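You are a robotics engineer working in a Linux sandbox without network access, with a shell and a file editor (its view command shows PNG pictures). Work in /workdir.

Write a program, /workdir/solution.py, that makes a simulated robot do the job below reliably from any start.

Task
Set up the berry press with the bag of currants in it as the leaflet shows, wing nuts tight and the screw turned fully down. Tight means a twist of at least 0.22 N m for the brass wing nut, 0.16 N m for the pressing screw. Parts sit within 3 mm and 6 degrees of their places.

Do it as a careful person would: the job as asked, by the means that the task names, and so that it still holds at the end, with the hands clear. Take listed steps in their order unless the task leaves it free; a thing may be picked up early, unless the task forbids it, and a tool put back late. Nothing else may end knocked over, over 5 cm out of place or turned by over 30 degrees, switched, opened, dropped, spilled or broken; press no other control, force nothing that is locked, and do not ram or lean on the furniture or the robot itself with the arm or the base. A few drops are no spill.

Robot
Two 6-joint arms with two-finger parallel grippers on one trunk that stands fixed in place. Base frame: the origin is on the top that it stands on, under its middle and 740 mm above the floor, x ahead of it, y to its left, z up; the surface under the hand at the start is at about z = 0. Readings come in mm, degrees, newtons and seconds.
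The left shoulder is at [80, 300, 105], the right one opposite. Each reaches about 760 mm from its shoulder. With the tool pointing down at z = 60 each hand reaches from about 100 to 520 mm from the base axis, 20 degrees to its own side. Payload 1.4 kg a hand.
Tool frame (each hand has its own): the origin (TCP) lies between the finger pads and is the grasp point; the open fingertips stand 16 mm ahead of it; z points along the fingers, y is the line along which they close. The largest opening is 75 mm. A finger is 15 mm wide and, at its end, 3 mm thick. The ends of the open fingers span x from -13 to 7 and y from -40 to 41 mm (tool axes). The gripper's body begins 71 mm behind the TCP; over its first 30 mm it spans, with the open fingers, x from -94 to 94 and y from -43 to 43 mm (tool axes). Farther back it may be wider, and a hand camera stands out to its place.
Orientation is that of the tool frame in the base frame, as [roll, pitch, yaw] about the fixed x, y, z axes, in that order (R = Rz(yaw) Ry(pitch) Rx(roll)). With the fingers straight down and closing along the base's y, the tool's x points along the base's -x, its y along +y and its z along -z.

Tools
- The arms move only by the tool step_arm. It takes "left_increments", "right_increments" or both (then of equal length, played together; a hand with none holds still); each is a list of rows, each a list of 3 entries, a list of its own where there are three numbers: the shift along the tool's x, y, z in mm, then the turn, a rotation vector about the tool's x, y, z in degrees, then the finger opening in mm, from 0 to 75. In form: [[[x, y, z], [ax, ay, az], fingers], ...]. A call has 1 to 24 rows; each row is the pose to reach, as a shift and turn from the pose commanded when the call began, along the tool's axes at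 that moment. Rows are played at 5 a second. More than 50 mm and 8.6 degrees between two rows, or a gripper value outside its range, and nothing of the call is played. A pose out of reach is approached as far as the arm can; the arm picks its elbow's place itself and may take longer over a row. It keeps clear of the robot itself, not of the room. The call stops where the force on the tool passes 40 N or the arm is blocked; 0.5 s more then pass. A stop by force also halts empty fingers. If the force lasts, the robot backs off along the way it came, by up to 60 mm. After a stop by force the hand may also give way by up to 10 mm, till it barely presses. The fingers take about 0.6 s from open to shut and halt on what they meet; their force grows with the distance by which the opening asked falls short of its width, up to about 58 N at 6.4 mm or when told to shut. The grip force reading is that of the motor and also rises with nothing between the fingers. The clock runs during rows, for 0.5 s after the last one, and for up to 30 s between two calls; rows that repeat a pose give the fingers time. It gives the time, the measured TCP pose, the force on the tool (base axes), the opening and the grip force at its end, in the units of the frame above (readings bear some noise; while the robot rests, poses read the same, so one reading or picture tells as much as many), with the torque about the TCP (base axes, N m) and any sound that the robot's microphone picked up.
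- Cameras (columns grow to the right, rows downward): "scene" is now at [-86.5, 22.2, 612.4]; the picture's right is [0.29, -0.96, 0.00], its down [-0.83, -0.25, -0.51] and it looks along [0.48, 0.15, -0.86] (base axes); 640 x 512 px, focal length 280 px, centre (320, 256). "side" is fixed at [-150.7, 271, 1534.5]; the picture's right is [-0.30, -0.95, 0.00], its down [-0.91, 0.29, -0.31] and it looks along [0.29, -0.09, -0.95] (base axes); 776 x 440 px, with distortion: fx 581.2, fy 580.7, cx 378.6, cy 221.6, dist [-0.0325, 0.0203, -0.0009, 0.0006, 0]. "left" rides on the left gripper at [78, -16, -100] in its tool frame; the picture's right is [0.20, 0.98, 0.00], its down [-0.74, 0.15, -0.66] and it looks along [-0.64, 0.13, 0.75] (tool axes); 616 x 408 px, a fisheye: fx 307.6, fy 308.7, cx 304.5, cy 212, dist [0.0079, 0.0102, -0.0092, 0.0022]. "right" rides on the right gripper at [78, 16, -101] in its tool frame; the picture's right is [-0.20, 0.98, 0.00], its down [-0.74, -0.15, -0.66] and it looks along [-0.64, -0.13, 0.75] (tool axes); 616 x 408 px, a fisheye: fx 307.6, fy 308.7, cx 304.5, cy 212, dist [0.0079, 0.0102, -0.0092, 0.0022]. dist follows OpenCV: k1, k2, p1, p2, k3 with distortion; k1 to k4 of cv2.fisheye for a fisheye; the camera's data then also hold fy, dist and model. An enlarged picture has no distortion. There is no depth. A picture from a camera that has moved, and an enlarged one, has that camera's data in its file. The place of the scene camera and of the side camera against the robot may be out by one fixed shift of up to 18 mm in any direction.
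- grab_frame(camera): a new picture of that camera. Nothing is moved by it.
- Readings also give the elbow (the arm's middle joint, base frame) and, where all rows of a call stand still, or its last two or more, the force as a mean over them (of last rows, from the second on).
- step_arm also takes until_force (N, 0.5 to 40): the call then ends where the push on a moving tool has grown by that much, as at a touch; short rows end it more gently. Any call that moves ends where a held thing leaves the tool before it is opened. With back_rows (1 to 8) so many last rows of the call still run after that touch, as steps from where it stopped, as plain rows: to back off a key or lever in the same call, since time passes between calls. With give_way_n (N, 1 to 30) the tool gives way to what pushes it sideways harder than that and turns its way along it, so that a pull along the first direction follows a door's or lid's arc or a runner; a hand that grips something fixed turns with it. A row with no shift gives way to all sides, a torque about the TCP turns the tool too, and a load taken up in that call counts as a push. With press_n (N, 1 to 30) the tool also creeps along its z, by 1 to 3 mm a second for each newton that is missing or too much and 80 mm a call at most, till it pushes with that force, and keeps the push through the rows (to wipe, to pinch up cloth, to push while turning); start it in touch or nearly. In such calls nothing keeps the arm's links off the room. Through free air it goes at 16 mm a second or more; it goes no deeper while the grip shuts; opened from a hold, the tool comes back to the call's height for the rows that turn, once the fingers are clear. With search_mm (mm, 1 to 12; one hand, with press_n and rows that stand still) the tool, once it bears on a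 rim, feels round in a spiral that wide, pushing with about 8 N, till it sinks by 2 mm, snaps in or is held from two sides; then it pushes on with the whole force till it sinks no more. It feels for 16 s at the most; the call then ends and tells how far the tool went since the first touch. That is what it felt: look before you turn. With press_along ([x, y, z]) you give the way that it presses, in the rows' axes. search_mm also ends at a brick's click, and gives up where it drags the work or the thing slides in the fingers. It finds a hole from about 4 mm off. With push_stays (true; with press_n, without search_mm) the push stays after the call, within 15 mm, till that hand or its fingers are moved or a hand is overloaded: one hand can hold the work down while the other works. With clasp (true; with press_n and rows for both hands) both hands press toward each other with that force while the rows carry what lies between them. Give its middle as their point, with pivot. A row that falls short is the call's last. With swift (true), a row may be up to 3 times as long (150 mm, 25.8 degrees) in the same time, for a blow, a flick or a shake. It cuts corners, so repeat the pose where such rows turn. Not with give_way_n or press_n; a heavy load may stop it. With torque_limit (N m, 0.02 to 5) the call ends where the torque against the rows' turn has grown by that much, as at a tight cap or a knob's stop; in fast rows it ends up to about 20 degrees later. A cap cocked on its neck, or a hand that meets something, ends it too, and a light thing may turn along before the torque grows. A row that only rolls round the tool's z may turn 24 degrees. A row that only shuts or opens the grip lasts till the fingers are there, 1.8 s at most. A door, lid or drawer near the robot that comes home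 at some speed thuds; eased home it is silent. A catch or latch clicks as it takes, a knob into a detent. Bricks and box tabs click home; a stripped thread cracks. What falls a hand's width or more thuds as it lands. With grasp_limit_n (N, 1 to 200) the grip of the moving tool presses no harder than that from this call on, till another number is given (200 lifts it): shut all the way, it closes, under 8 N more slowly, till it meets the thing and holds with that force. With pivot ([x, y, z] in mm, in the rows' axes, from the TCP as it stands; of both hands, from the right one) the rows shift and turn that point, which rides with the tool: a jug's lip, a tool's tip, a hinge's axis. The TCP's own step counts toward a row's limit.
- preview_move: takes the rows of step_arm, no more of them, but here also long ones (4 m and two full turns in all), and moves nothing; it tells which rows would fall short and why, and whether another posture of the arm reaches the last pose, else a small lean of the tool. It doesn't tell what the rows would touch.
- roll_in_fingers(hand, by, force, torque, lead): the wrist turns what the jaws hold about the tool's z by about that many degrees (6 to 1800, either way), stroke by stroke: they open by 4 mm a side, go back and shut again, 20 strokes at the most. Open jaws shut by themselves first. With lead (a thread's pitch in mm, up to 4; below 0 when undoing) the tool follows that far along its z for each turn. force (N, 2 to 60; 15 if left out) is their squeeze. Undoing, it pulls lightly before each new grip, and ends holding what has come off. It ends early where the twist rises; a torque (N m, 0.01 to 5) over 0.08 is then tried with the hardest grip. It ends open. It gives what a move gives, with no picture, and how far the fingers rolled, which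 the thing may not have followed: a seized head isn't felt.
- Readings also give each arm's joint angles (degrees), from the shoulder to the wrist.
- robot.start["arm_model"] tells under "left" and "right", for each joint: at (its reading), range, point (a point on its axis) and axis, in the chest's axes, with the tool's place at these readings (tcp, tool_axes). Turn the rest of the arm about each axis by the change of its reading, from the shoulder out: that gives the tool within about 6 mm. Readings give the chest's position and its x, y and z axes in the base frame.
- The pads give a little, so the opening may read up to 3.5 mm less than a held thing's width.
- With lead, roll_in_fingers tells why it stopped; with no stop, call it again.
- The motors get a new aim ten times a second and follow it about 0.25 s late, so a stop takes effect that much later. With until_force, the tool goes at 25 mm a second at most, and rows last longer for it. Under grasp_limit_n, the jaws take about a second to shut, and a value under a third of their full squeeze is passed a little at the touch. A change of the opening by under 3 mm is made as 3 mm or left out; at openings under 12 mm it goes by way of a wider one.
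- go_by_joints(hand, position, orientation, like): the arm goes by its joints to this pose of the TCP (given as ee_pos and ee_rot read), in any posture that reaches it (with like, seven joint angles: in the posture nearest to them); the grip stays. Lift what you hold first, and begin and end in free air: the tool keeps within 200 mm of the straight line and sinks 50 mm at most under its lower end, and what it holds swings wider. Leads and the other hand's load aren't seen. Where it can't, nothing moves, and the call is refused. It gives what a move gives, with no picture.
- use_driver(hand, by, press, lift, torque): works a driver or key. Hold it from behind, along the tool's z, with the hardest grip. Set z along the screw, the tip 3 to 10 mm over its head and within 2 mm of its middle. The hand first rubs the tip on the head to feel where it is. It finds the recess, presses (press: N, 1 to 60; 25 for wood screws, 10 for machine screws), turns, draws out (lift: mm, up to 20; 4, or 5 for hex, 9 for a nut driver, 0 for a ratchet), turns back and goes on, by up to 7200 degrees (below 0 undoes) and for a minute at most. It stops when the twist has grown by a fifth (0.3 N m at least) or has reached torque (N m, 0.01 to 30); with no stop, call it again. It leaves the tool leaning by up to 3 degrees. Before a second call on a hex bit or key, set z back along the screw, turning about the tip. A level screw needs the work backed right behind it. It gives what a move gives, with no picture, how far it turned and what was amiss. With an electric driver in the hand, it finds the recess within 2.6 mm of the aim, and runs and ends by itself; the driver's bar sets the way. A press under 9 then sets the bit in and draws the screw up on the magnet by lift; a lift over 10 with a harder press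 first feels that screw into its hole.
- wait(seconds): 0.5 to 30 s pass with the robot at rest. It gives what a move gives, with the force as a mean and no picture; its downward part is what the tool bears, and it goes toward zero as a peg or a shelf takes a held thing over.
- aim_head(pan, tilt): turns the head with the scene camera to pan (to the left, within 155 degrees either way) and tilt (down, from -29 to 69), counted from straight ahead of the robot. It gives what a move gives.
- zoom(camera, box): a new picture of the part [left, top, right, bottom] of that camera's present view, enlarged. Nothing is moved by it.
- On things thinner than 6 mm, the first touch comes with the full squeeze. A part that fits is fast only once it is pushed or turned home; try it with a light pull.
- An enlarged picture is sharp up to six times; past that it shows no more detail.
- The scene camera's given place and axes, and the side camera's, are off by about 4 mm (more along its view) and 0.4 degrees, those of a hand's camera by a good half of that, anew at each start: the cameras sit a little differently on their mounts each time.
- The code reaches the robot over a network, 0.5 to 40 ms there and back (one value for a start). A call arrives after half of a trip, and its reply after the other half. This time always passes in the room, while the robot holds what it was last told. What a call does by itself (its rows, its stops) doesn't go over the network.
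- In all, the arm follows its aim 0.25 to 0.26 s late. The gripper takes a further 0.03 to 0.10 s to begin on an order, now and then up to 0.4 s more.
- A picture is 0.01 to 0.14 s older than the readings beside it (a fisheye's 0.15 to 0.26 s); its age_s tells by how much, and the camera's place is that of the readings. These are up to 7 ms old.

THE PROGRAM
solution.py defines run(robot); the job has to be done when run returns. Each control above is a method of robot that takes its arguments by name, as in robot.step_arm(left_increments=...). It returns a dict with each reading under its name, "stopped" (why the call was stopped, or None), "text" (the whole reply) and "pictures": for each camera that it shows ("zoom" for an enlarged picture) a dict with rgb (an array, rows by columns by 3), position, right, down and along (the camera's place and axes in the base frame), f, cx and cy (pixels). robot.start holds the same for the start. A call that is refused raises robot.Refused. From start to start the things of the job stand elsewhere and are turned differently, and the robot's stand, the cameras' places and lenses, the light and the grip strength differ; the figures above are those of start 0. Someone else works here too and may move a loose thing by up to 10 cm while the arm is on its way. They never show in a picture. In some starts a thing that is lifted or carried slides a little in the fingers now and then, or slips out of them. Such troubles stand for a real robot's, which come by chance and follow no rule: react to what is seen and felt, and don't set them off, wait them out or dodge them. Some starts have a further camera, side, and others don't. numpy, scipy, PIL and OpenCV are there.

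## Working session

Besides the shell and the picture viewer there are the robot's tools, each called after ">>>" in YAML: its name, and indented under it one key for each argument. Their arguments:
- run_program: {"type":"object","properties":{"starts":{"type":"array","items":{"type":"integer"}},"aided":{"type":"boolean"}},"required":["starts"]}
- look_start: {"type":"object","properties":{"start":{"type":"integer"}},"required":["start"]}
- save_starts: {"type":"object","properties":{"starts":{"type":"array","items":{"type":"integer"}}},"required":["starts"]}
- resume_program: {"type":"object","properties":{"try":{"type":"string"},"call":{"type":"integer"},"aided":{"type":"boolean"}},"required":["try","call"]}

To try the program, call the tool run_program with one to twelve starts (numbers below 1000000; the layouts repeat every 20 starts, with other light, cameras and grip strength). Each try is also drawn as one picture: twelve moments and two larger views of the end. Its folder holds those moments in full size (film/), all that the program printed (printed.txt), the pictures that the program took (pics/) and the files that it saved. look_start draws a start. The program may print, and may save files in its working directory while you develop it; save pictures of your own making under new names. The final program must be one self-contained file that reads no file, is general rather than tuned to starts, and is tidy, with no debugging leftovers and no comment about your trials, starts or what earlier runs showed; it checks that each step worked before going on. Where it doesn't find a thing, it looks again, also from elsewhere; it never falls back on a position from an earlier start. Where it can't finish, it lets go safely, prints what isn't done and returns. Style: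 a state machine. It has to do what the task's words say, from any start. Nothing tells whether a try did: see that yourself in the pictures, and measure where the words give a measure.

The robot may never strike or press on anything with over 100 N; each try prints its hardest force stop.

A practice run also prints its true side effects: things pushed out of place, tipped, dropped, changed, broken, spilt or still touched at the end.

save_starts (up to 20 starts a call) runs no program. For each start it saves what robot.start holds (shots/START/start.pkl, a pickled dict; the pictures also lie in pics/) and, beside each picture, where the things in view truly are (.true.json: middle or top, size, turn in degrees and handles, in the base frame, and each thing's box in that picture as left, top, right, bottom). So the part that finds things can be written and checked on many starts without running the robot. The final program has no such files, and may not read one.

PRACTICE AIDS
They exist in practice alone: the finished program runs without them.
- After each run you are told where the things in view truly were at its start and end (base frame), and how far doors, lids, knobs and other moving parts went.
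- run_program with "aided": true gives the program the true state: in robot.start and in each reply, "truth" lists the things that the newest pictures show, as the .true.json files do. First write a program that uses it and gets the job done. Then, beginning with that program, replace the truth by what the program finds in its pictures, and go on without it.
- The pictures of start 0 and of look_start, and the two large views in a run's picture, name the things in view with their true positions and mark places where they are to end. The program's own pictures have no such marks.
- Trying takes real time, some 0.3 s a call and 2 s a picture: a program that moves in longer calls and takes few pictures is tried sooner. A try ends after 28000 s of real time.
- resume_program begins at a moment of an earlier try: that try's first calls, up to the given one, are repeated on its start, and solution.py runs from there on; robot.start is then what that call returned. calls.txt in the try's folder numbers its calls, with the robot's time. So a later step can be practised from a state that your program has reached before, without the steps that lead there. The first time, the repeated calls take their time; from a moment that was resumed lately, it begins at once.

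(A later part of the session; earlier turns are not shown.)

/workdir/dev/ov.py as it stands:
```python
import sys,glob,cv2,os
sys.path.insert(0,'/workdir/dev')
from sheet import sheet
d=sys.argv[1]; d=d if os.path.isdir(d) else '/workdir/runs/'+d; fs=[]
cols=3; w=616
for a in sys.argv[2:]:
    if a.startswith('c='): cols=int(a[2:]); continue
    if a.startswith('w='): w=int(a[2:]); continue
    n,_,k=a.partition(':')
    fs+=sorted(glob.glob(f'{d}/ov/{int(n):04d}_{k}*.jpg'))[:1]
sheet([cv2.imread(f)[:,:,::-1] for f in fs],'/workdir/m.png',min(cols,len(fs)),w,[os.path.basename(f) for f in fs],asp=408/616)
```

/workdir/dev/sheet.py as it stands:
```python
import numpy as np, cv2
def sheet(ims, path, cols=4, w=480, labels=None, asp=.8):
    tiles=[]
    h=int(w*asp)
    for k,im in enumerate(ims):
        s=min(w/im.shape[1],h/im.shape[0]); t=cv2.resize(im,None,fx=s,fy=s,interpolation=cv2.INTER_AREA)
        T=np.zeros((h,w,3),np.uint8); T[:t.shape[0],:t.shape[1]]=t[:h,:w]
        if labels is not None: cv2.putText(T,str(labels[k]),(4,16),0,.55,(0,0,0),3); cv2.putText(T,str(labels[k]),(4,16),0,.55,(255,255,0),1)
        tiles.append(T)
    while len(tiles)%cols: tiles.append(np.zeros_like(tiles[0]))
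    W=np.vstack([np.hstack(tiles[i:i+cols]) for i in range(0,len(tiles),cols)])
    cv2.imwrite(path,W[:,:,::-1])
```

>>> run_program:
  starts: [0,7]

```text
start 0: the program ran to its end; ended at 523 s after 523 calls; force stops 0; side effects: none; picture: runs/020_start0/film.png
truly, at the start (base frame, mm): wooden drain grid middle [413.0, 452.0, 8.0], turned -98.0 degrees; stave basket half middle [258.0, 351.0, 45.0], turned 93.0 degrees; stave basket half middle [253.0, 495.0, 45.0], turned 85.0 degrees; brass-headed pin middle [248.0, -223.0, 47.0], turned -80.0 degrees; brass-headed pin middle [258.0, -279.0, 47.0], turned -80.0 degrees; tied bag of currants middle [484.0, 250.0, 37.0], turned 4.0 degrees; green pressing disc middle [298.0, -83.0, 14.0], turned 94.0 degrees; green yoke middle [535.0, -211.0, 9.0], turned -88.0 degrees; brass wing nut middle [68.0, -123.0, 11.0], turned 105.0 degrees; brass wing nut middle [414.0, -279.0, 11.0], turned 6.0 degrees; pressing screw middle [510.0, -7.0, 10.0], turned -31.0 degrees; pin holder middle [291.0, -245.0, 20.0], turned -80.0 degrees; berry press leaflet middle [703.0, 104.0, 133.0], turned -90.0 degrees
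truly, at the end (base frame, mm): wooden drain grid middle [349.0, 150.0, 38.0], turned 89.0 degrees; stave basket half middle [348.0, 123.0, 81.0], turned 89.0 degrees; stave basket half middle [349.0, 177.0, 81.0], turned -91.0 degrees; brass-headed pin middle [277.0, 151.0, 94.0], turned -40.0 degrees; brass-headed pin middle [420.0, 149.0, 94.0], turned -1.0 degrees; tied bag of currants middle [352.0, 151.0, 83.0], turned 4.0 degrees; green pressing disc middle [349.0, 149.0, 112.0], turned 126.0 degrees; green yoke middle [316.0, 159.0, 131.0], turned -89.0 degrees; brass wing nut middle [68.0, -123.0, 11.0], turned 105.0 degrees; brass wing nut middle [414.0, -279.0, 11.0], turned 6.0 degrees; pressing screw middle [510.0, -7.0, 10.0], turned -31.0 degrees
yoke: the yoke does not go into its place
yoke: the yoke does not go into its place
yoke: the yoke does not go into its place
yoke: the yoke does not go into its place
yoke: the yoke does not go into its place
yoke: the yoke does not go into its place
yoke: the yoke does not go into its place
yoke: the yoke does not go into its place
yoke: the yoke does not go into its place
Not done: yoke, left nut, right nut, screw
done 7 {'yoke': 9} {'right half': 3, 'front pin': 1, 'disc': 3} sim 524 wall 865 calls 523

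start 7: the program ran to its end; ended at 419 s after 379 calls; force stops 0; side effects: none; picture: runs/020_start7/film.png
truly, at the start (base frame, mm): wooden drain grid middle [501.0, -200.0, 8.0], turned 142.0 degrees; stave basket half middle [180.0, -154.0, 45.0], turned 121.0 degrees; stave basket half middle [262.0, 71.0, 45.0], turned 80.0 degrees; brass-headed pin middle [272.0, -610.0, 47.0], turned -99.0 degrees; brass-headed pin middle [263.0, -666.0, 47.0], turned -99.0 degrees; tied bag of currants middle [484.0, 195.0, 37.0], turned -147.0 degrees; green pressing disc middle [200.0, -389.0, 14.0], turned 31.0 degrees; green yoke middle [497.0, -670.0, 9.0], turned 135.0 degrees; brass wing nut middle [378.0, -465.0, 11.0], turned -103.0 degrees; brass wing nut middle [550.0, -373.0, 11.0], turned -142.0 degrees; pressing screw middle [96.0, -614.0, 10.0], turned -101.0 degrees; pin holder middle [305.0, -644.0, 20.0], turned -99.0 degrees; must basin middle [690.0, 230.0, 43.0], turned -90.0 degrees
truly, at the end (base frame, mm): wooden drain grid middle [349.0, -250.0, 38.0], turned -90.0 degrees; stave basket half middle [350.0, -276.0, 81.0], turned 90.0 degrees; stave basket half middle [349.0, -223.0, 81.0], turned -90.0 degrees; brass-headed pin middle [278.0, -249.0, 94.0], turned -30.0 degrees; brass-headed pin middle [422.0, -250.0, 94.0], turned -42.0 degrees; tied bag of currants middle [352.0, -250.0, 83.0], turned 106.0 degrees; green pressing disc middle [350.0, -250.0, 112.0], turned 105.0 degrees; green yoke middle [350.0, -249.0, 153.0], turned -90.0 degrees; brass wing nut middle [378.0, -465.0, 11.0], turned -103.0 degrees; brass wing nut middle [350.0, -150.0, 180.0], turned -149.0 degrees; pressing screw middle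 [96.0, -614.0, 10.0], turned -101.0 degrees
left nut: there is no clear way for the right arm
left nut: there is no clear way for the right arm
left nut: there is no clear way for the right arm
left nut: there is no clear way for the right arm
left nut: there is no clear way for the right arm
left nut: there is no clear way for the right arm
left nut: there is no clear way for the right arm
left nut: there is no clear way for the right arm
Not done: left nut, right nut, screw
done 8 {'left nut': 8} {'disc': 2} sim 419 wall 635 calls 379
```

```bash
cd /workdir/dev && grep -E "==|!!|identify" /workdir/runs/020_start0/log.txt | sed 's/ wall.*//' | awk '{printf "%s; ", $0}' | sed 's/== //g' | cut -c1-7000; echo; echo;  grep -E "==|!!|identify" /workdir/runs/020_start7/log.txt | sed 's/ wall.*//' | awk '{printf "%s; ", $0}' | sed 's/== //g'| cut -c1-6000
```

```text
[4 12] survey | grid None ; [12 16]     identify leaflet q0.96 680.7 104.1 132.5; [12 16]     identify basin NO; [26 22]     identify press q0.81 336.1 151.0 88.6; [27 22]     identify holder q0.88 290.2 -243.4 20.1; [27 22]     identify half 1 q0.77 251.4 493.0 45.0; [27 22]     identify half 2 q0.73 256.4 349.3 45.0; [27 22]     identify bag q0.79 481.4 249.2 36.5; [27 22]     identify disc q0.86 298.5 -83.1 14.0; [27 22]     identify yoke q0.92 533.9 -209.9 9.0; [27 22]     identify grid q0.81 410.7 450.4 8.0; [27 22]     identify screw q0.76 510.5 -6.1 9.6; [27 22]     identify nut 1 q0.87 413.6 -277.6 11.0; [27 22]     identify nut 2 q0.88 68.6 -122.9 11.0; [30 33] calibrate | grid None ; [54 81] sweep | grid None ; [54 81] plan | grid None ; [56 89] approach | grid grid left lean 8 w56.7 cost 2.4 final True; [58 94] grasp | grid grid ; [65 100] carry | grid grid ; [68 108] fit | grid grid ; [74 113] release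 | grid grid ; [76 115] check | grid grid ; [77 115] plan | left half grid ; [77 115] approach | left half half 1 left lean 16 w6.4 cost 1.9 final True; [80 123] grasp | left half half 1 ; [87 129] carry | left half half 1 ; [90 138] fit | left half half 1 ; [96 142] release | left half half 1 ; [98 145] check | left half half 1 ; [99 145] plan | right half half 1 ; [99 145] approach | right half half 2 left lean 24 w6.4 cost 1.4 final True; [101 147] grasp | right half half 2 ; [108 153] carry | right half half 2 ; [111 162] fit | right half half 2 ; [119 168] release | right half half 2 ; [121 171] check | right half half 2 ; [122 171] plan | right half half 2 ; [122 171] approach | right half half 2 left lean 16 w6.4 cost 1.0 final True; [124 173] grasp | right half half 2 ; [130 177] fit | right half half 2 ; [134 180] release | right half half 2 ; [136 182] check | right half half 2 ; [137 182] plan | front pin half 2 ; [137 182] approach | front pin pin 2 left lean 40 w14.8 cost 2.0 final True; [139 185] grasp | front pin pin 2 ; [146 192] carry | front pin pin 2 ; [148 197] fit | front pin pin 2 ; [162 208] release | front pin pin 2 ; [164 210] check | front pin pin 2 ; [165 210] plan | front pin pin 2 ; [165 210] approach | front pin pin 2 left lean 16 w14.8 cost 1.4 final True; [167 212] grasp | front pin pin 2 ; [173 217] fit | front pin pin 2 ; [191 228] release | front pin pin 2 ; [193 231] check | front pin pin 2 ; [194 231] plan | back pin pin 2 ; [194 231] approach | back pin pin 1 left lean 48 w14.8 cost 3.5 final True; [196 235] grasp | back pin pin 1 ; [205 242] carry | back pin pin 1 ; [207 247] fit | back pin pin 1 ; [233 265] release | back pin pin 1 ; [235 268] check | back pin pin 1 ; [236 268] plan | bag pin 1 ; [236 268] approach | bag bag left lean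 24 w17 cost 0.9 final True; [238 271] grasp | bag bag ; [245 278] carry | bag bag ; [247 282] fit | bag bag ; [261 293] release | bag bag ; [263 296] check | bag bag ; [265 296] plan | right half bag ; [265 296] approach | right half half 2 left lean 16 w6.4 cost 1.0 final True; [267 298] grasp | right half half 2 ; [273 303] fit | right half half 2 ; [277 305] release | right half half 2 ; [279 308] check | right half half 2 ; [280 308] plan | disc half 2 ; [280 308] approach | disc disc left lean 16 w37 cost 0.7 final True; [282 311] grasp | disc disc ; [289 317] carry | disc disc ; [291 322] fit | disc disc ; [301 330] release | disc disc ; [303 333] check | disc disc ; [304 333] plan | right half disc ; [304 333] approach | right half half 2 left lean 16 w6.4 cost 1.1 final True; [306 335] grasp | right half half 2 ; [312 340] fit | right half half 2 ; [316 342] release | right half half 2 ; [318 345] check | right half half 2 ; [319 345] plan | disc half 2 ; [319 345] approach | disc disc left lean 16 w37 cost 1.0 final True; [321 347] grasp | disc disc ; [327 351] fit | disc disc ; [333 355] release | disc disc ; [335 358] check | disc disc ; [336 358] plan | disc disc ; [336 358] approach | disc disc left lean 16 w37 cost 1.0 final True; [338 360] grasp | disc disc ; [344 365] fit | disc disc ; [352 370] release | disc disc ; [354 373] check | disc disc ; [355 373] plan | disc disc ; [355 373] approach | disc disc left lean 16 w37 cost 0.9 final True; [357 375] grasp | disc disc ; [363 380] fit | disc disc ; [367 382] release | disc disc ; [369 385] check | disc disc ; [370 385] plan | yoke disc ; [372 392] approach | yoke yoke right lean 48 w33.8 cost 4.0 final True; [375 400] grasp | yoke yoke ; [382 406] carry | yoke yoke ; [384 412] fit | yoke yoke ; [401 423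] !! Trouble the yoke does not go into its place; [401 423] recover | yoke yoke ; [402 423] carry | yoke yoke ; [404 426] fit | yoke yoke ; [413 433] !! Trouble the yoke does not go into its place; [413 433] recover | yoke yoke ; [414 433] carry | yoke yoke ; [416 435] fit | yoke yoke ; [427 444] !! Trouble the yoke does not go into its place; [427 444] recover | yoke yoke ; [428 444] set_aside | yoke yoke ; [428 444] carry | yoke yoke ; [430 446] fit | yoke yoke ; [445 457] !! Trouble the yoke does not go into its place; [445 457] recover | yoke yoke ; [446 457] carry | yoke yoke ; [448 459] fit | yoke yoke ; [461 468] !! Trouble the yoke does not go into its place; [461 468] recover | yoke yoke ; [462 468] carry | yoke yoke ; [464 471] fit | yoke yoke ; [475 479] !! Trouble the yoke does not go into its place; [475 479] recover | yoke yoke ; [476 479] set_aside | yoke yoke ; [476 479] carry | yoke yoke ; [478 482] fit | yoke yoke ; [491 491] !! Trouble the yoke does not go into its place; [491 491] recover | yoke yoke ; [492 491] carry | yoke yoke ; [494 493] fit | yoke yoke ; [505 502] !! Trouble the yoke does not go into its place; [505 502] give_up | yoke yoke ; [505 502] set_aside | yoke yoke ; [505 502] carry | yoke yoke ; [507 504] fit | yoke yoke ; [520 513] !! Trouble the yoke does not go into its place; [520 513] !! Trouble the yoke does not go into its place; [520 513] finish | yoke yoke ; 


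[3 11] survey | grid None ; [15 19]     identify leaflet q0.95 685.1 -270.4 132.5; [15 19]     identify basin q0.71 682.9 228.0 43.0; [31 27]     identify press q0.80 335.8 -249.6 88.6; [32 27]     identify holder q0.90 302.2 -640.9 20.1; [32 27]     identify half 1 q0.80 180.5 -154.6 45.0; [32 27]     identify half 2 q0.74 262.1 70.1 45.0; [32 27]     identify bag q0.75 482.1 193.6 36.5; [32 27]     identify disc q0.84 200.3 -389.5 14.0; [32 27]     identify yoke q0.85 494.4 -667.4 9.0; [32 27]     identify grid q0.72 500.1 -199.9 8.0; [32 27]     identify screw NO; [32 27]     identify nut 1 q0.85 376.2 -462.3 11.0; [32 27]     identify nut 2 q0.83 549.9 -374.2 11.0; [33 27] calibrate | grid None ; [57 84] sweep | grid None ; [59 88]     identify screw NO; [61 90]     identify screw NO; [63 93]     identify screw NO; [65 96]     identify screw q0.85 95.5 -614.6 9.6; [65 96] plan | grid None ; [65 96] approach | grid grid right lean 16 w56.7 cost 2.7 final True; [67 100] grasp | grid grid ; [76 108] carry | grid grid ; [78 113] fit | grid grid ; [82 116] release | grid grid ; [84 119] check | grid grid ; [85 119] plan | left half grid ; [85 119] approach | left half half 2 right lean 24 w6.4 cost 2.4 final True; [87 124] grasp | left half half 2 ; [94 129] carry | left half half 2 ; [97 139] fit | left half half 2 ; [103 143] release | left half half 2 ; [105 146] check | left half half 2 ; [106 146] plan | right half half 2 ; [106 146] approach | right half half 1 right lean 16 w6.4 cost 1.1 final True; [108 149] grasp | right half half 1 ; [115 155] carry | right half half 1 ; [117 162] fit | right half half 1 ; [125 168] release | right half half 1 ; [127 170] check | right half half 1 ; [128 170] plan | front pin half 1 ; [128 170] approach | front pin pin 2 right lean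 24 w14.8 cost 1.2 final True; [130 174] grasp | front pin pin 2 ; [137 180] carry | front pin pin 2 ; [139 184] fit | front pin pin 2 ; [151 194] release | front pin pin 2 ; [153 196] check | front pin pin 2 ; [154 196] plan | back pin pin 2 ; [154 196] approach | back pin pin 1 right lean 24 w14.8 cost 1.2 final True; [156 200] grasp | back pin pin 1 ; [165 207] carry | back pin pin 1 ; [167 212] fit | back pin pin 1 ; [179 221] release | back pin pin 1 ; [181 224] check | back pin pin 1 ; [182 224] plan | bag pin 1 ; [184 231] approach | bag bag left lean 16 w17 cost 3.6 final False; [187 238] grasp | bag bag ; [198 246] carry | bag bag ; [200 250] fit | bag bag ; [202 252] release | bag bag ; [205 254] plan | bag bag ; [207 262] approach | bag bag right lean 24 w17 cost 0.8 final True; [210 270] grasp | bag bag ; [223 280] carry | bag bag ; [225 285] fit | bag bag ; [241 297] release | bag bag ; [243 299] check | bag bag ; [245 299] plan | disc bag ; [245 299] approach | disc disc right lean 16 w37 cost 0.8 final True; [247 303] grasp | disc disc ; [254 308] carry | disc disc ; [256 314] fit | disc disc ; [262 319] release | disc disc ; [264 322] check | disc disc ; [265 322] plan | disc disc ; [265 322] approach | disc disc right lean 16 w37 cost 0.9 final True; [267 324] grasp | disc disc ; [273 328] fit | disc disc ; [283 334] release | disc disc ; [285 337] check | disc disc ; [286 337] plan | disc disc ; [286 337] approach | disc disc right lean 16 w37 cost 0.9 final True; [288 339] grasp | disc disc ; [296 344] fit | disc disc ; [308 351] release | disc disc ; [310 354] check | disc disc ; [311 354] plan | yoke disc ; [311 354] approach | yoke yoke right lean 32 w33.8 cost 3.9 final True; [313 358] grasp | yoke yoke ; [324 366] carry | yoke yoke ; [327 372] fit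 | yoke yoke ; [337 379] release | yoke yoke ; [339 382] check | yoke yoke ; [340 382] plan | left nut yoke ; [340 382] approach | left nut nut 2 right lean 24 w21 cost 1.7 final True; [342 385] grasp | left nut nut 2 ; [351 391] carry | left nut nut 2 ; [353 396] fit | left nut nut 2 ; [357 398] release | left nut nut 2 ; [359 401] check | left nut nut 2 ; [360 401] plan | left nut nut 2 ; [360 401] prepare_nut | left nut nut 2 ; [361 402] !! Trouble there is no clear way for the right arm; [361 402] recover | left nut nut 2 ; [366 411] plan | left nut nut 2 ; [366 411] prepare_nut | left nut nut 2 ; [367 414] !! Trouble there is no clear way for the right arm; [367 414] recover | left nut nut 2 ; [368 414] plan | left nut nut 2 ; [368 414] prepare_nut | left nut nut 2 ; [369 414] !! Trouble there is no clear way for the right arm; [369 414] recover | left nut nut 2 ; [370 414] plan | left nut nut 2 ; [370 414] prepare_nut | left nut nut 2 ; [371 415] !! Trouble there is no clear way for the right arm; [371 415] recover | left nut nut 2 ; [372 415] plan | left nut nut 2 ; [372 415] prepare_nut | left nut nut 2 ; [373 416] !! Trouble there is no clear way for the right arm; [373 416] recover | left nut nut 2 ; [374 416] plan | left nut nut 2 ; [374 416] prepare_nut | left nut nut 2 ; [375 417] !! Trouble there is no clear way for the right arm; [375 417] recover | left nut nut 2 ; [376 417] plan | left nut nut 2 ; [376 417] prepare_nut | left nut nut 2 ; [377 418] !! Trouble there is no clear way for the right arm; [377 418] recover | left nut nut 2 ; [378 418] plan | left nut nut 2 ; [378 418] prepare_nut | left nut nut 2 ; [379 419] !! Trouble there is no clear way for the right arm; [379 419] give_up | left nut nut 2 ; [379 419] finish | left nut nut 2 ; 
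```

```bash
cd /workdir/dev && ./lg 020_start0 76 137 "see . press|  > " | cut -c1-130 | grep -vE "grid" | tail -42; ./lg 020_start0 162 165 "see . press"; ./lg 020_start0 191 194 "see . press";  ./lg 020_start0 233 236 "see . press"; ./lg 020_start0 261 266 "see . press"
```

```text
[99 145] == plan | right half half 1 wall 187
[99 145] == approach | right half half 2 left lean 24 w6.4 cost 1.4 final True wall 187
[101 147] see l half 2 OK q0.68 n864 inn -0.5 0.9 0.4 0.4 -0.3 0.1 | at 255.7 377.5 0.0
[101 147] == grasp | right half half 2 wall 190
[103 149] see l half 2 OK q0.65 n832 inn 0.5 -0.2 0.1 0.1 -0.1 -0.1 | at 255.5 377.2 0.0
[105 150] see l half 2 OK q0.69 n760 inn -0.0 0.3 0.1 0.0 -0.0 -0.1 | at 255.6 377.3 0.0
[108 153] see l half 2 OK q0.65 n723 inn -0.9 0.4 0.2 0.2 0.4 0.3 | at 252.6 376.6 23.8
[108 153] == carry | right half half 2 wall 199
[111 162] see l half 1 OK q0.62 n815 inn -0.5 -0.1 -0.3 0.1 -0.1 0.1 | press 0.7 0.3 36.6 0.1 -0.0 90.0
[111 162] see l half 2 OK q0.62 n718 inn 0.3 -0.3 0.1 -0.2 -0.1 -0.1 | press -2.0 -17.9 64.3 -0.4 0.5 -90.8
[111 162] == fit | right half half 2 wall 213
[113 164] see l half 1 OK q0.60 n900 inn -0.2 0.0 -0.1 0.1 -0.1 -0.1 | press 0.6 0.2 36.5 0.1 -0.0 89.9
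[113 164] see l half 2 OK q0.60 n714 inn 0.3 -0.3 -0.2 -0.1 -0.1 0.0 | press -0.9 -16.7 38.9 -0.2 0.7 -90.3
[115 165] see l half 1 OK q0.63 n899 inn -0.2 0.1 0.1 0.0 -0.1 -0.1 | press 0.6 0.2 36.5 0.2 -0.0 89.9
[115 165] see l half 2 OK q0.60 n712 inn 0.2 -0.0 0.1 0.0 0.0 -0.1 | press -0.7 -17.2 38.1 -0.2 0.5 -90.0
[117 166] see l half 1 OK q0.60 n892 inn -0.2 0.3 0.1 -0.0 -0.0 -0.1 | press 0.5 0.1 36.5 0.2 -0.0 89.8
[117 166] see l half 2 OK q0.62 n713 inn -0.2 -0.2 0.0 0.0 -0.0 0.0 | press 0.8 -17.1 36.9 0.2 -0.0 -90.0
[119 168] see l half 1 OK q0.63 n804 inn 0.2 -0.2 -0.2 0.2 0.1 0.2 | press 0.6 0.2 36.5 0.2 0.0 90.0
[119 168] see l half 2 OK q0.63 n583 inn 0.3 0.1 -0.2 -0.1 -0.1 -0.3 | press 1.4 0.4 37.1 0.4 -0.2 -89.9
[119 168] == release | right half half 2 wall 225
[121 171] == check | right half half 2 wall 228
[122 171] see l half 1 OK q0.65 n722 inn 0.1 0.1 -0.1 0.0 -0.0 -0.0 | press 0.5 0.3 36.4 0.2 0.0 90.0
[122 171] see l half 2 OK q0.64 n700 inn -1.1 -1.1 -0.2 0.1 -0.6 0.2 | press 2.3 -0.4 35.7 -0.4 -0.6 -90.1
[122 171] == plan | right half half 2 wall 229
[122 171] == approach | right half half 2 left lean 16 w6.4 cost 1.0 final True wall 229
[124 173] see l half 2 OK q0.62 n695 inn -0.3 -0.4 0.0 0.1 0.3 -0.0 | press 2.1 -0.1 35.8 -0.3 -0.5 -90.1
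[124 173] == grasp | right half half 2 wall 232
[126 174] see l half 2 OK q0.62 n624 inn -0.2 -0.5 0.4 -0.1 0.2 -0.1 | press 1.9 0.0 35.9 -0.2 -0.4 -90.2
[128 176] see l half 2 OK q0.65 n585 inn -0.2 -0.3 0.3 -0.0 0.1 0.1 | press 1.8 0.1 36.0 -0.2 -0.4 -90.1
[130 177] see l half 1 OK q0.63 n838 inn 0.0 -0.2 -0.2 -0.1 0.0 0.3 | press 0.6 0.4 36.4 0.2 0.0 90.2
[130 177] see l half 2 OK q0.64 n546 inn -0.4 -0.3 0.5 0.0 0.3 -0.0 | press 1.4 0.6 36.5 -0.1 -0.2 -90.1
[130 177] == fit | right half half 2 wall 239
[132 178] see l half 1 OK q0.63 n839 inn -0.2 -0.0 0.0 -0.1 0.0 -0.0 | press 0.7 0.3 36.4 0.2 0.0 90.2
[132 178] see l half 2 OK q0.63 n549 inn -0.2 0.0 0.4 0.0 0.1 -0.0 | press 1.2 0.6 36.7 -0.1 -0.1 -90.1
[134 180] see l half 1 OK q0.62 n842 inn -0.3 -0.1 0.1 -0.0 0.0 -0.0 | press 0.8 0.3 36.4 0.2 0.0 90.2
[134 180] see l half 2 OK q0.63 n542 inn 0.1 0.3 0.1 -0.1 0.0 -0.0 | press 1.1 0.6 36.6 -0.1 -0.0 -90.1
[134 180] == release | right half half 2 wall 244
[136 182] == check | right half half 2 wall 246
[137 182] see l half 1 OK q0.63 n812 inn 0.3 -0.1 0.0 -0.2 -0.1 0.1 | press 0.9 0.6 36.4 0.2 -0.0 90.3
[137 182] see l half 2 OK q0.62 n691 inn -0.5 0.3 0.4 0.2 -0.3 -0.2 | press 1.6 0.5 36.5 -0.1 -0.4 -90.2
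[137 182] == plan | front pin half 2 wall 247
[137 182] == approach | front pin pin 2 left lean 40 w14.8 cost 2.0 final True wall 248
[162 208] see l half 1 OK q0.62 n742 inn 0.3 -0.2 -0.4 0.1 -0.0 0.1 | press 1.2 0.6 36.3 0.2 -0.0 90.5
[162 208] see l half 2 OK q0.59 n334 inn -0.0 0.1 -0.2 -0.2 0.2 -0.0 | press 1.5 0.3 36.3 -0.3 -0.2 -89.8
[162 208] see l pin 2 OK q0.66 n64 inn -1.7 -0.0 1.0 0.3 -0.9 1.1 | press -71.1 -0.1 57.5 0.1 -0.5 -29.7
[162 208] == release | front pin pin 2 wall 292
[163 209] >l 1r -0.0 0.0 0.0 g29 @ 270.8 149.6 150.8 F -1.0 -0.1 0.7 M 0.07 0.00 0.01 gap 29.4 0.1 
[164 210] >l 5r -15.5 0.2 -36.9 | 0.1 -0.0 -0.1 g29 @ 261.1 155.5 189.4 F 0.2 0.1 -2.9 M -0.03 -0.04 -0.03 gap 29.4 0.0 
[164 210] == check | front pin pin 2 wall 294
[165 210] see l half 1 OK q0.66 n795 inn -0.1 0.1 0.1 -0.1 -0.0 0.1 | press 1.2 0.5 36.3 0.2 -0.0 90.6
[165 210] see l half 2 OK q0.65 n610 inn 0.2 0.1 -0.2 -0.0 0.0 0.2 | press 1.5 0.2 36.2 -0.3 -0.2 -89.6
[165 210] see l pin 2 OK q0.63 n82 inn 2.4 0.4 0.0 -0.9 -1.0 1.3 | press -69.9 -1.6 53.1 -0.9 0.1 -29.9
[165 210] == plan | front pin pin 2 wall 295
[165 210] == approach | front pin pin 2 left lean 16 w14.8 cost 1.4 final True wall 295
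[191 228] see l half 1 OK q0.60 n451 inn 0.2 0.5 0.1 -0.1 -0.1 -0.1 | press 0.2 0.9 36.3 0.2 -0.1 90.6
[191 228] see l half 2 OK q0.62 n395 inn -0.1 -0.5 0.2 -0.0 0.1 0.0 | press -0.3 0.8 36.5 -0.2 -0.1 -88.8
[191 228] see l pin 2 OK q0.61 n48 inn 0.1 0.2 -0.6 0.2 0.3 -2.0 | press -70.7 -0.6 53.6 0.1 0.0 -15.1
[191 228] == release | front pin pin 2 wall 340
[192 230] >l 1r 0.0 0.0 0.0 g29 @ 271.1 146.6 143.1 F 2.2 -1.1 1.5 M 0.03 -0.08 0.00 gap 28.4 0.0 
[193 231] >l 5r -3.9 -0.9 -39.7 | 0.2 0.3 0.1 g29 @ 263.2 149.6 182.3 F -2.2 2.0 -3.4 M 0.00 -0.04 -0.01 gap 28.4 0.1 
[193 231] == check | front pin pin 2 wall 344
[194 231] see l half 1 OK q0.62 n507 inn -0.3 0.3 0.2 -0.2 -0.1 -0.3 | press -0.1 0.6 36.3 0.2 -0.1 90.3
[194 231] see l half 2 OK q0.61 n570 inn 0.9 0.3 -0.9 0.1 -0.1 -0.9 | press -0.2 0.1 36.5 -0.2 -0.1 -89.7
[194 231] see l pin 2 OK q0.59 n81 inn 2.5 0.0 -0.3 -0.5 0.7 -0.1 | press -73.0 -0.8 53.2 -0.3 0.6 -15.2
[194 231] == plan | back pin pin 2 wall 345
[194 231] == approach | back pin pin 1 left lean 48 w14.8 cost 3.5 final True wall 345
[233 265] see l half 1 OK q0.52 n485 inn 0.3 -0.0 -0.8 -0.0 0.1 -0.3 | press -1.7 0.1 36.2 0.2 -0.0 89.1
[233 265] see l half 2 OK q0.60 n217 inn 0.1 -0.1 -0.1 -0.1 0.2 0.2 | press -1.5 -0.4 36.4 -0.2 -0.1 -91.1
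[233 265] see l pin 1 OK q0.95 n27 inn -0.1 0.6 0.1 0.5 0.2 -0.0 | press 72.7 -0.7 57.0 -0.1 -0.2 15.1
[233 265] == release | back pin pin 1 wall 414
[234 266] >l 1r 0.0 -0.0 0.0 g29 @ 407.3 142.0 147.3 F 0.7 -0.1 0.6 M 0.03 -0.03 0.01 gap 28.4 0.0 
[235 268] >l 5r -17.9 0.0 -35.0 | -0.0 0.1 0.2 g29 @ 389.3 137.7 180.8 F 1.2 -0.7 -1.8 M -0.05 -0.01 -0.03 gap 28.4 0.1 
[235 268] == check | back pin pin 1 wall 417
[236 268] see l half 1 OK q0.57 n512 inn -0.4 -0.0 0.0 -0.0 -0.1 0.1 | press -1.6 -0.3 36.2 0.2 -0.1 89.2
[236 268] see l half 2 OK q0.65 n152 inn 0.0 1.4 -1.0 0.4 0.1 0.8 | press -1.6 -0.5 36.4 -0.2 -0.1 -90.9
[236 268] see l pin 2 OK q0.60 n12 inn -0.1 -1.9 0.7 0.9 -0.3 0.9 | press -73.4 -1.0 52.6 -0.3 0.6 -15.2
[236 268] see l pin 1 OK q0.72 n51 inn 4.9 -0.4 -1.0 0.9 -1.9 -1.5 | press 72.9 -0.2 52.5 0.4 -0.0 14.7
[236 268] == plan | bag pin 1 wall 419
[236 268] == approach | bag bag left lean 24 w17 cost 0.9 final True wall 419
[261 293] see l bag OK q0.75 n89 inn 0.1 -0.1 0.1 0.1 0.5 0.2 | press 1.1 0.1 48.7 0.1 0.0 -29.9
[261 293] == release | bag bag wall 463
[262 294] >l 1r 0.0 0.0 0.0 g37 @ 350.0 146.5 127.3 F -2.8 1.6 -1.9 M 0.01 0.03 -0.05 gap 37.0 0.1 
[263 296] >l 5r -11.6 1.1 -39.7 | -0.1 -0.5 -0.0 g37 @ 346.9 149.7 167.1 F -0.3 -0.7 -1.2 M -0.03 -0.07 0.01 gap 37.0 0.0 
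[263 296] == check | bag bag wall 465
[264 296] see l half 1 OK q0.66 n437 inn 0.0 0.4 0.4 0.2 0.0 0.4 | press -1.5 -0.1 36.2 0.2 -0.0 89.5
[264 296] see l half 2 OK q0.65 n407 inn -0.7 -1.0 0.6 -0.4 0.2 -0.0 | press -2.0 -0.3 36.4 -0.2 -0.1 -90.7
[264 296] see l pin 2 OK q0.63 n57 inn -2.1 1.5 -0.3 0.9 2.6 -0.5 | press -73.7 -0.3 52.2 -0.2 0.7 -15.2
[264 296] see l pin 1 NO | press 72.9 -0.2 52.4 0.4 -0.0 14.7
[264 296] see l bag OK q0.85 n165 inn -2.3 -0.0 0.8 -0.1 -0.3 -0.2 | press 1.2 0.1 46.4 -0.1 -0.3 -29.9
[265 296] see l half 1 OK q0.67 n434 inn -0.0 0.1 0.2 0.1 0.1 -0.1 | press -1.5 -0.2 36.2 0.2 -0.0 89.4
[265 296] see l half 2 OK q0.66 n409 inn -0.5 -0.6 0.5 -0.3 0.2 -0.2 | press -2.0 -0.3 36.4 -0.2 -0.1 -90.8
[265 296] see l pin 2 OK q0.66 n55 inn -2.2 1.0 0.8 1.0 2.2 -0.4 | press -73.9 -0.1 52.2 -0.2 0.7 -15.2
[265 296] see l pin 1 NO | press 72.8 -0.2 52.4 0.4 -0.0 14.7
[265 296] see l bag OK q0.84 n166 inn -0.4 -0.1 0.3 0.0 0.1 -0.4 | press 1.0 0.2 46.5 -0.1 -0.3 -30.0
[265 296] == plan | right half bag wall 468
[265 296] == approach | right half half 2 left lean 16 w6.4 cost 1.0 final True wall 468
[266 298] >l 5r 3.1 -57.7 -11.6 | 2.4 8.6 3.2 g22 @ 309.3 104.3 176.6 F -1.8 0.5 -0.8 M -0.06 0.01 -0.01 gap 21.9 0.0 
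```

```bash
cd /workdir/dev && ./tr 020_start0 382 401 "yoke"; ./tr 020_start0 428 445 "yoke"; python3 ov.py 020_start0 382:yoke 384:yoke 386:yoke 400:yoke 430:yoke 444:yoke c=3 w=616
```

```text
 => r yoke OK q0.42 531.8 -215.0 13.6
[382 406] == carry | yoke yoke
[383 412] >r 23r -345.1 248.2 123.7 | 4.8 -3.2 2.3 g0 F -1.4 -0.1 -5.0 gap 31.1 57.8  => r yoke OK q0.61 -8.6 -9.7 195.7 0.6 -0.1 2.2
[384 412] == fit | yoke yoke
[385 413] >r 5r 5.4 -4.1 16.8 | 1.7 1.0 1.3 g0 F -1.1 -2.9 -5.0 gap 31.1 58.5  => r yoke OK q0.71 1.8 -3.4 180.1 -0.3 -1.2 1.1
[387 414] >r 2r -1.6 2.7 1.2 | -0.0 0.3 1.7 g0 F -3.5 -4.8 -8.1 gap 31.1 57.6  => r yoke OK q0.71 1.5 0.5 180.0 0.2 -0.4 0.2
[389 415] >r 2r 0.2 0.9 -0.3 | -0.1 0.2 0.2 g0 F -2.1 -4.0 -7.0 gap 31.1 58.5  => r yoke OK q0.71 0.8 1.3 180.0 0.1 -0.1 -0.1
[391 416] >r 2r 0.7 -0.2 -0.6 g0 F 1.2 2.2 -3.6 gap 31.1 57.7  => r yoke OK q0.71 1.2 1.2 179.8 0.0 -0.2 -0.1
[393 418] >r 2r 0.4 0.5 -0.8 | -0.1 0.0 0.0 g0 F 3.6 5.1 -1.2 gap 31.1 58.9  => r yoke OK q0.69 0.4 -0.0 178.1 -0.1 0.0 -0.1
[395 419] >r 3r 7.5 0.1 6.6 g0 until_force=14 F 2.4 1.3 5.9 gap 31.1 58.1  => r yoke OK q0.68 1.3 1.3 175.6 0.4 -0.5 -0.2
[397 420] >r 2r 2.3 0.1 1.9 | -0.2 -0.3 -0.1 g0 until_force=14 F -0.3 -1.2 6.5 gap 31.1 58.5  => r yoke OK q0.66 1.3 1.3 175.6 0.5 -0.5 -0.2
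[399 421] >r 3r -7.3 -1.1 -4.9 | 0.5 -1.0 -0.1 g0 F 1.1 -0.3 -2.3 gap 31.1 58.0 
[400 422] >r 2r -2.5 0.6 -3.9 | -0.4 0.6 0.1 g0 F -3.3 -3.9 -7.3 gap 31.1 57.8 
[401 423] >r 3r -9.1 -0.1 -7.8 g0 F -3.0 -4.2 -9.0 gap 31.1 58.1 
[401 423] !! Trouble the yoke does not go into its place
[401 423] == recover | yoke yoke

 => r yoke OK q0.65 -0.3 -1.7 190.9 -0.1 0.0 -0.3
[428 444] == set_aside | yoke yoke
[428 444] == carry | yoke yoke
[429 446] >r 8r -1.8 0.2 0.7 | -0.2 -0.1 -0.2 g0 F -4.0 -6.5 -8.7 gap 31.1 58.4  => r yoke OK q0.67 0.4 -0.3 192.8 -0.3 0.0 0.3
[430 446] == fit | yoke yoke
[431 448] >r 4r 10.3 0.2 7.9 | 0.2 -0.2 0.1 g0 F 4.3 5.0 -1.5 gap 31.1 58.1  => r yoke OK q0.65 1.8 0.8 178.8 -0.0 0.0 0.1
[433 449] >r 2r -0.1 1.0 -1.1 | -0.0 0.1 -0.0 g0 F 3.6 4.0 -1.5 gap 31.1 57.9  => r yoke OK q0.65 1.7 0.9 179.0 0.1 -0.1 0.0
[435 450] >r 2r 0.1 0.9 -0.8 | -0.0 0.1 0.0 g0 F 4.4 4.8 -2.8 gap 31.1 58.1  => r yoke OK q0.65 1.3 0.4 179.1 0.0 -0.1 0.0
[437 451] >r 2r -0.0 0.9 -0.4 | -0.1 -0.0 0.0 g0 F 4.5 4.4 -2.2 gap 31.1 58.6  => r yoke OK q0.66 0.7 -0.0 179.4 0.0 -0.2 0.0
[439 452] >r 4r 8.4 0.4 6.6 | -0.1 0.0 0.1 g0 until_force=14 F 2.7 0.1 3.3 gap 31.1 58.0  => r yoke OK q0.68 1.1 0.9 175.9 0.6 -0.7 -0.1
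[441 453] >r 2r 2.0 0.1 1.5 | -0.0 -0.3 -0.0 g0 until_force=14 F 0.9 -1.3 4.8 gap 31.1 58.1  => r yoke OK q0.66 1.4 0.9 175.7 0.5 -0.9 -0.3
[443 455] >r 3r -7.5 -0.7 -4.7 | 0.5 -1.3 -0.3 g0 F 3.2 3.9 -0.1 gap 31.1 57.9 
[444 456] >r 2r -3.0 0.6 -3.5 | -0.6 0.8 0.3 g0 F -3.1 -4.6 -8.1 gap 31.1 57.2 
[445 457] >r 3r -9.5 -0.3 -7.3 g0 F -2.7 -4.0 -7.8 gap 31.1 58.1 
[445 457] !! Trouble the yoke does not go into its place
[445 457] == recover | yoke yoke
```

View /workdir/m.png

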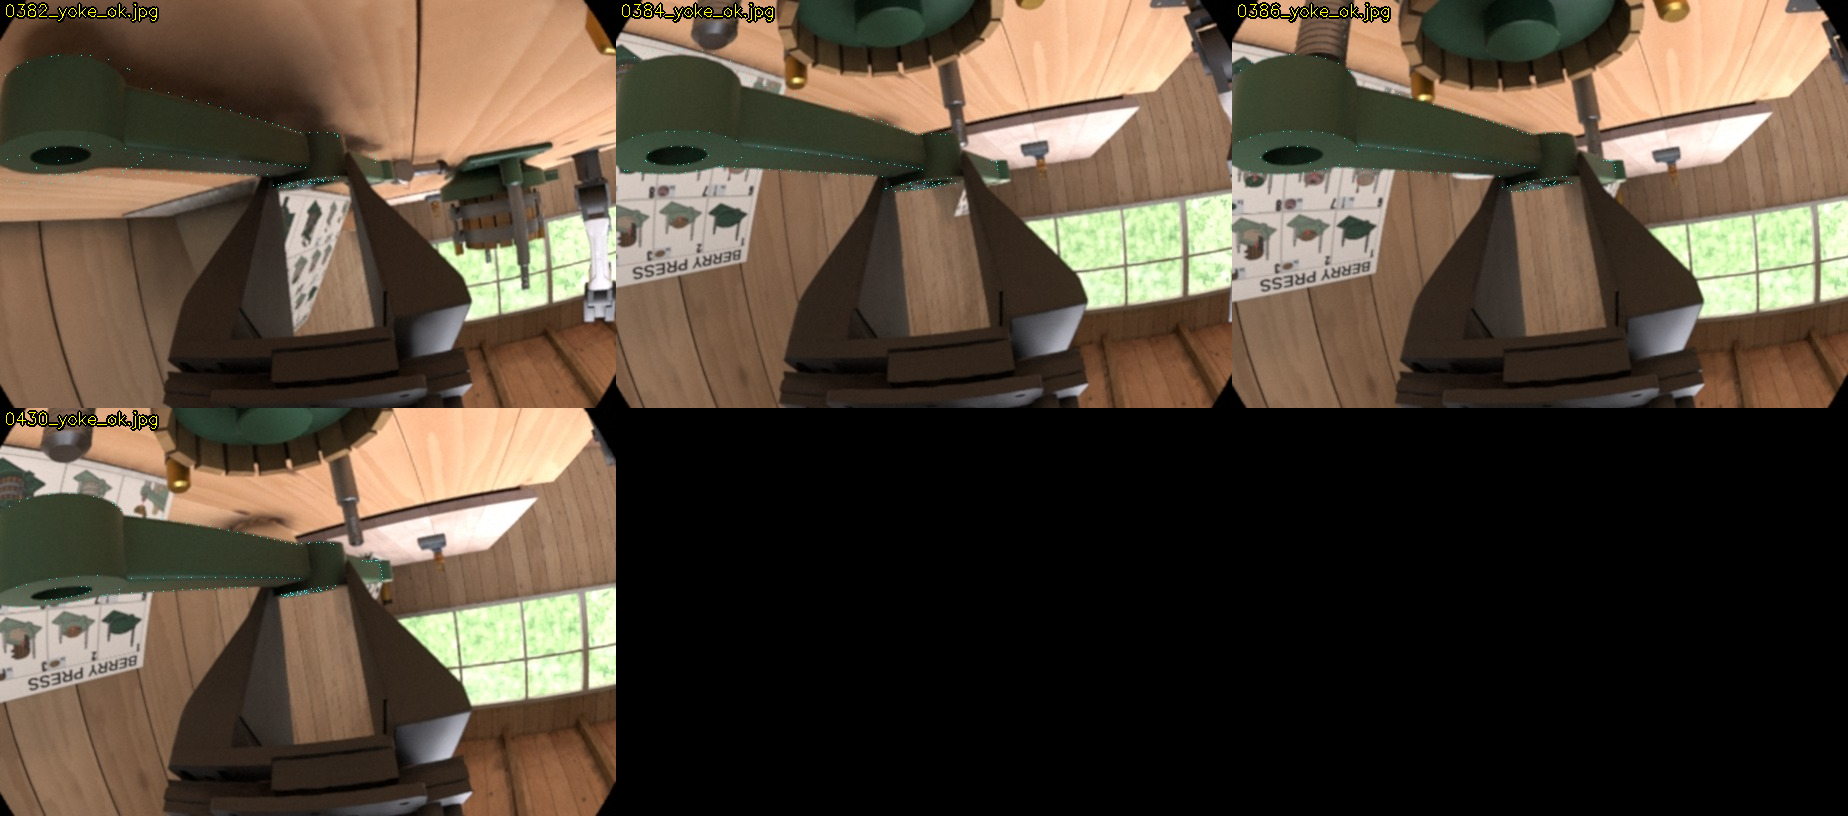

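```bash
cd /workdir/dev && ./lg 020_start0 295 370 "see . press|  > |see . half|see . pin" | grep -E "disc OK|disc NO|== (check|release)" | cut -c1-130 | awk '/check/{c=1; next} /release/{print last; next} {last=$0; if(c){print "   CHECK " $0; c=0}}'; ./lg 020_start7 239 312 "see . press|  > |see . half|see . pin" | grep -E "(disc|bag) (OK|NO)|== (check|release)" | cut -c1-130 | awk '/check/{c=1; next} /release/{print last; next} {last=$0; if(c){print "   CHECK " $0; c=0}}'; grep FINAL /workdir/runs/020_*/log.txt; ./tr 020_start7 327 362 "yoke|nut"; python3 ov.py 020_start0 304:disc 336:disc 370:disc 264:bag c=2 w=800
```

```text
[301 330] see l disc OK q0.47 n187 inn 0.1 -0.6 -0.3 -0.0 0.4 -0.3 | press -0.2 -0.7 99.9 -0.1 -0.0 -30.6
   CHECK [304 333] see l disc OK q0.60 n268 inn -5.1 -0.3 1.8 0.4 -1.7 -0.9 | press -1.2 -0.7 99.3 -0.1 -1.8 -30.8
[304 333] see l disc OK q0.60 n268 inn -5.1 -0.3 1.8 0.4 -1.7 -0.9 | press -1.2 -0.7 99.3 -0.1 -1.8 -30.8
   CHECK [321 347] see l disc OK q0.54 n236 inn -1.3 -0.0 1.1 0.2 0.1 0.4 | press -1.7 -0.7 99.8 -0.2 -1.7 -15.7
[333 355] see l disc OK q0.46 n182 inn 0.1 -0.0 -0.1 0.1 -0.0 -0.4 | press -0.4 -0.8 99.6 -0.1 -0.1 -15.5
   CHECK [336 358] see l disc OK q0.55 n242 inn -1.7 0.4 2.5 -0.1 -1.8 0.2 | press -1.6 -0.4 100.1 -0.3 -1.7 -15.5
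[352 370] see l disc OK q0.48 n184 inn 0.1 0.3 0.0 -0.1 -0.1 -1.2 | press -0.3 -0.9 99.8 -0.1 -0.0 -15.6
   CHECK [355 373] see l disc OK q0.56 n241 inn -2.0 0.8 2.7 -0.2 -1.7 0.1 | press -1.5 -0.3 100.3 -0.4 -1.6 -15.7
[367 382] see l disc OK q0.44 n185 inn -0.0 -0.0 0.1 0.0 0.0 1.0 | press -0.2 -0.6 99.9 0.2 -0.2 -15.4
   CHECK [370 385] see l disc OK q0.54 n250 inn 1.1 0.4 2.3 -0.6 0.3 -0.6 | press 0.9 -0.6 100.0 -0.6 0.4 -15.7
[241 297] see r bag OK q0.95 n93 inn -0.3 -0.3 0.1 0.1 -0.0 0.8 | press 1.2 0.3 47.9 0.0 -0.1 14.8
   CHECK [244 299] see r bag OK q0.93 n160 inn -0.7 0.3 0.4 -0.3 0.0 0.9 | press 1.6 0.2 46.1 -0.3 -0.1 15.1
[262 319] see r disc OK q0.56 n198 inn -0.8 0.3 -0.2 -0.1 1.0 0.1 | press -0.7 -0.6 100.3 -0.3 0.9 15.2
   CHECK [265 322] see r disc OK q0.66 n255 inn -1.8 0.3 2.3 -0.5 -1.4 0.5 | press -2.2 -0.7 99.9 -0.2 -1.4 15.2
[283 334] see r disc OK q0.50 n177 inn 0.2 0.1 0.3 -0.3 -0.4 -0.7 | press -0.9 -0.6 99.5 -0.2 -0.2 15.2
   CHECK [286 337] see r disc OK q0.69 n243 inn -3.6 0.5 2.0 -0.4 -1.5 0.2 | press -1.5 -0.6 99.5 -0.2 -1.5 15.1
[308 351] see r disc OK q0.52 n171 inn 0.2 -0.1 -0.2 0.1 -0.0 0.1 | press -0.9 -0.6 99.6 -0.0 0.0 15.0
   CHECK [311 354] see r disc OK q0.64 n249 inn 1.4 -0.1 1.6 0.0 -0.2 0.9 | press 0.3 -0.5 99.4 0.0 -0.1 15.3
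/workdir/runs/020_start0/log.txt:[523 524] FINAL {'grid': '1.1 -0.9 29.5 -0.2 0.2 179.0', 'left half': '-0.9 -0.0 36.3 0.2 -0.1 89.8', 'front pin': '-73.8 -0.6 51.6 -0.7 1.1 -15.1', 'back pin': '70.6 -1.0 52.4 0.4 0.5 14.8', 'bag': '1.0 0.1 46.5 -0.1 -0.3 -30.0', 'right half': '-1.3 -0.9 36.3 -0.2 -0.0 -91.1', 'disc': '0.9 -0.6 100.0 -0.6 0.4 -15.7'}
/workdir/runs/020_start7/log.txt:[379 419] FINAL {'grid': '-0.2 -0.4 29.6 -0.5 -0.2 179.8', 'left half': '-0.9 1.0 36.0 0.1 -0.1 89.7', 'right half': '-1.0 0.2 36.1 -0.0 -0.1 -89.8', 'front pin': '-73.3 0.9 52.3 -0.1 0.7 14.6', 'back pin': '70.7 -0.2 52.3 -0.4 1.4 -0.3', 'bag': '1.5 0.2 46.2 -0.2 -0.1 15.2', 'disc': '0.2 -0.5 99.4 0.0 -0.1 15.3', 'yoke': '0.4 0.4 143.9 -0.1 -0.6 0.2'}
 => r yoke OK q0.74 -1.6 -4.5 181.7 -2.0 -0.2 -1.8
[327 372] == fit | yoke yoke
[328 373] >r 2r -1.5 -0.2 5.2 | -1.6 -1.4 -1.1 g0 F 0.1 0.0 -2.4 gap 31.4 56.4  => r yoke OK q0.67 -0.7 -1.9 178.3 -1.2 0.0 -0.6
[330 374] >r 2r -1.5 0.1 -0.1 | -0.5 -0.6 -0.1 g0 F -2.3 0.0 -7.0 gap 31.4 55.6  => r yoke OK q0.69 -0.2 -0.2 177.4 -0.6 0.2 0.1
[332 376] >r 2r -0.8 -0.0 -1.2 | 0.0 -0.4 0.1 g0 F -0.9 0.6 -7.4 gap 31.4 55.3  => r yoke OK q0.77 0.1 -0.4 178.6 -0.2 -0.1 0.1
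[334 377] >r 4r 5.1 -0.5 9.1 | -0.1 -0.1 0.1 g0 until_force=14 F 3.1 0.0 -2.0 gap 31.4 55.8  => r yoke OK q0.73 -0.1 0.0 168.5 -0.2 0.5 0.3
[336 379] >r 6r 12.1 -0.9 21.3 | 0.2 -0.0 0.0 g0 until_force=14 F 2.5 -1.9 2.0 gap 31.4 55.9  => r yoke OK q0.70 0.8 0.8 144.0 0.0 -0.1 0.3
[337 379] == release | yoke yoke
[338 380] >r 1r 0.0 0.0 0.0 g52 F -0.3 -0.6 -0.2 gap 52.2 0.0 
[339 382] >r 5r -10.6 1.3 -37.9 | -0.0 0.1 -0.3 g52 F -3.7 0.9 -2.0 gap 52.2 0.0 
[339 382] == check | yoke yoke => r yoke OK q0.72 0.4 0.4 143.9 -0.1 -0.6 0.2
[340 382] == plan | left nut yoke
[340 382] == approach | left nut nut 2 right lean 24 w21 cost 1.7 final True
[341 385] >r 9r 100.7 -226.8 101.1 | 13.6 7.9 25.6 g39 F -4.8 1.0 -0.6 gap 39.4 0.1  => r nut 2 OK q0.69 550.3 -372.5 0.0
[342 385] == grasp | left nut nut 2
[343 386] >r 4r 5.2 -1.6 21.5 | 0.8 0.1 1.6 g39 F -0.5 0.2 0.8 gap 39.4 0.1  => r nut 2 OK q0.68 550.4 -372.1 0.0
[345 388] >r 5r 3.3 0.5 18.8 | -0.0 0.1 0.1 g39 F -1.4 -0.1 2.0 gap 39.4 0.0  => r nut 2 OK q0.71 550.5 -371.9 0.0
[347 389] >r 2r -0.2 0.7 0.8 | 0.0 0.1 0.2 g39 F -2.1 -0.3 0.4 gap 39.4 0.0  => r nut 2 OK q0.67 550.7 -372.1 0.0
[349 390] >r 3r 0.0 -0.0 0.0 g0 grasp_limit_n=60 F 3.2 -0.8 1.3 gap 19.8 56.1 
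[350 391] >r 4r -9.6 0.4 -23.1 g0 F 0.3 0.1 -2.5 gap 19.8 56.2  => r nut 2 OK q0.74 549.9 -373.0 22.1
[351 391] == carry | left nut nut 2
[352 396] >r 18r -30.8 298.9 -164.8 | 4.0 -1.2 7.3 g0 F -2.3 -1.3 -2.3 gap 19.8 55.9  => r nut 2 OK q0.71 0.3 101.4 194.0 0.4 -0.9 29.0
[353 396] == fit | left nut nut 2
[354 397] >r 4r 5.7 -0.7 11.7 | -0.2 0.9 -0.9 g0 F -2.1 -1.5 -2.4 gap 19.8 56.1  => r nut 2 OK q0.68 -0.6 100.1 181.0 -0.3 0.8 29.6
[356 398] >r 4r 4.2 -0.5 10.1 | -0.2 -0.8 -0.1 g0 until_force=14 F 2.6 1.7 2.1 gap 19.8 56.2  => r nut 2 OK q0.77 0.2 99.9 170.4 -0.5 0.2 30.0
[357 398] == release | left nut nut 2
[358 400] >r 1r 0.0 -0.0 0.0 g39 F 0.8 0.2 -0.2 gap 38.7 0.0 
[359 401] >r 5r -8.4 -0.4 -39.1 | 0.4 0.3 -0.1 g39 F -2.7 -0.6 -3.8 gap 38.7 0.0 
[359 401] == check | left nut nut 2 => r nut 2 OK q0.80 0.7 100.3 167.9 -0.4 0.2 29.0
[360 401] == plan | left nut nut 2
[360 401] == prepare_nut | left nut nut 2
[361 402] >r 1r -0.0 0.0 0.0 g54 grasp_limit_n=10 F 1.5 0.7 1.8 gap 53.8 0.1 
[361 402] !! Trouble there is no clear way for the right arm
[361 402] == recover | left nut nut 2
[362 403] >r 1r -0.0 0.0 0.0 g74 F 1.4 0.2 1.3 gap 73.9 0.0 
```

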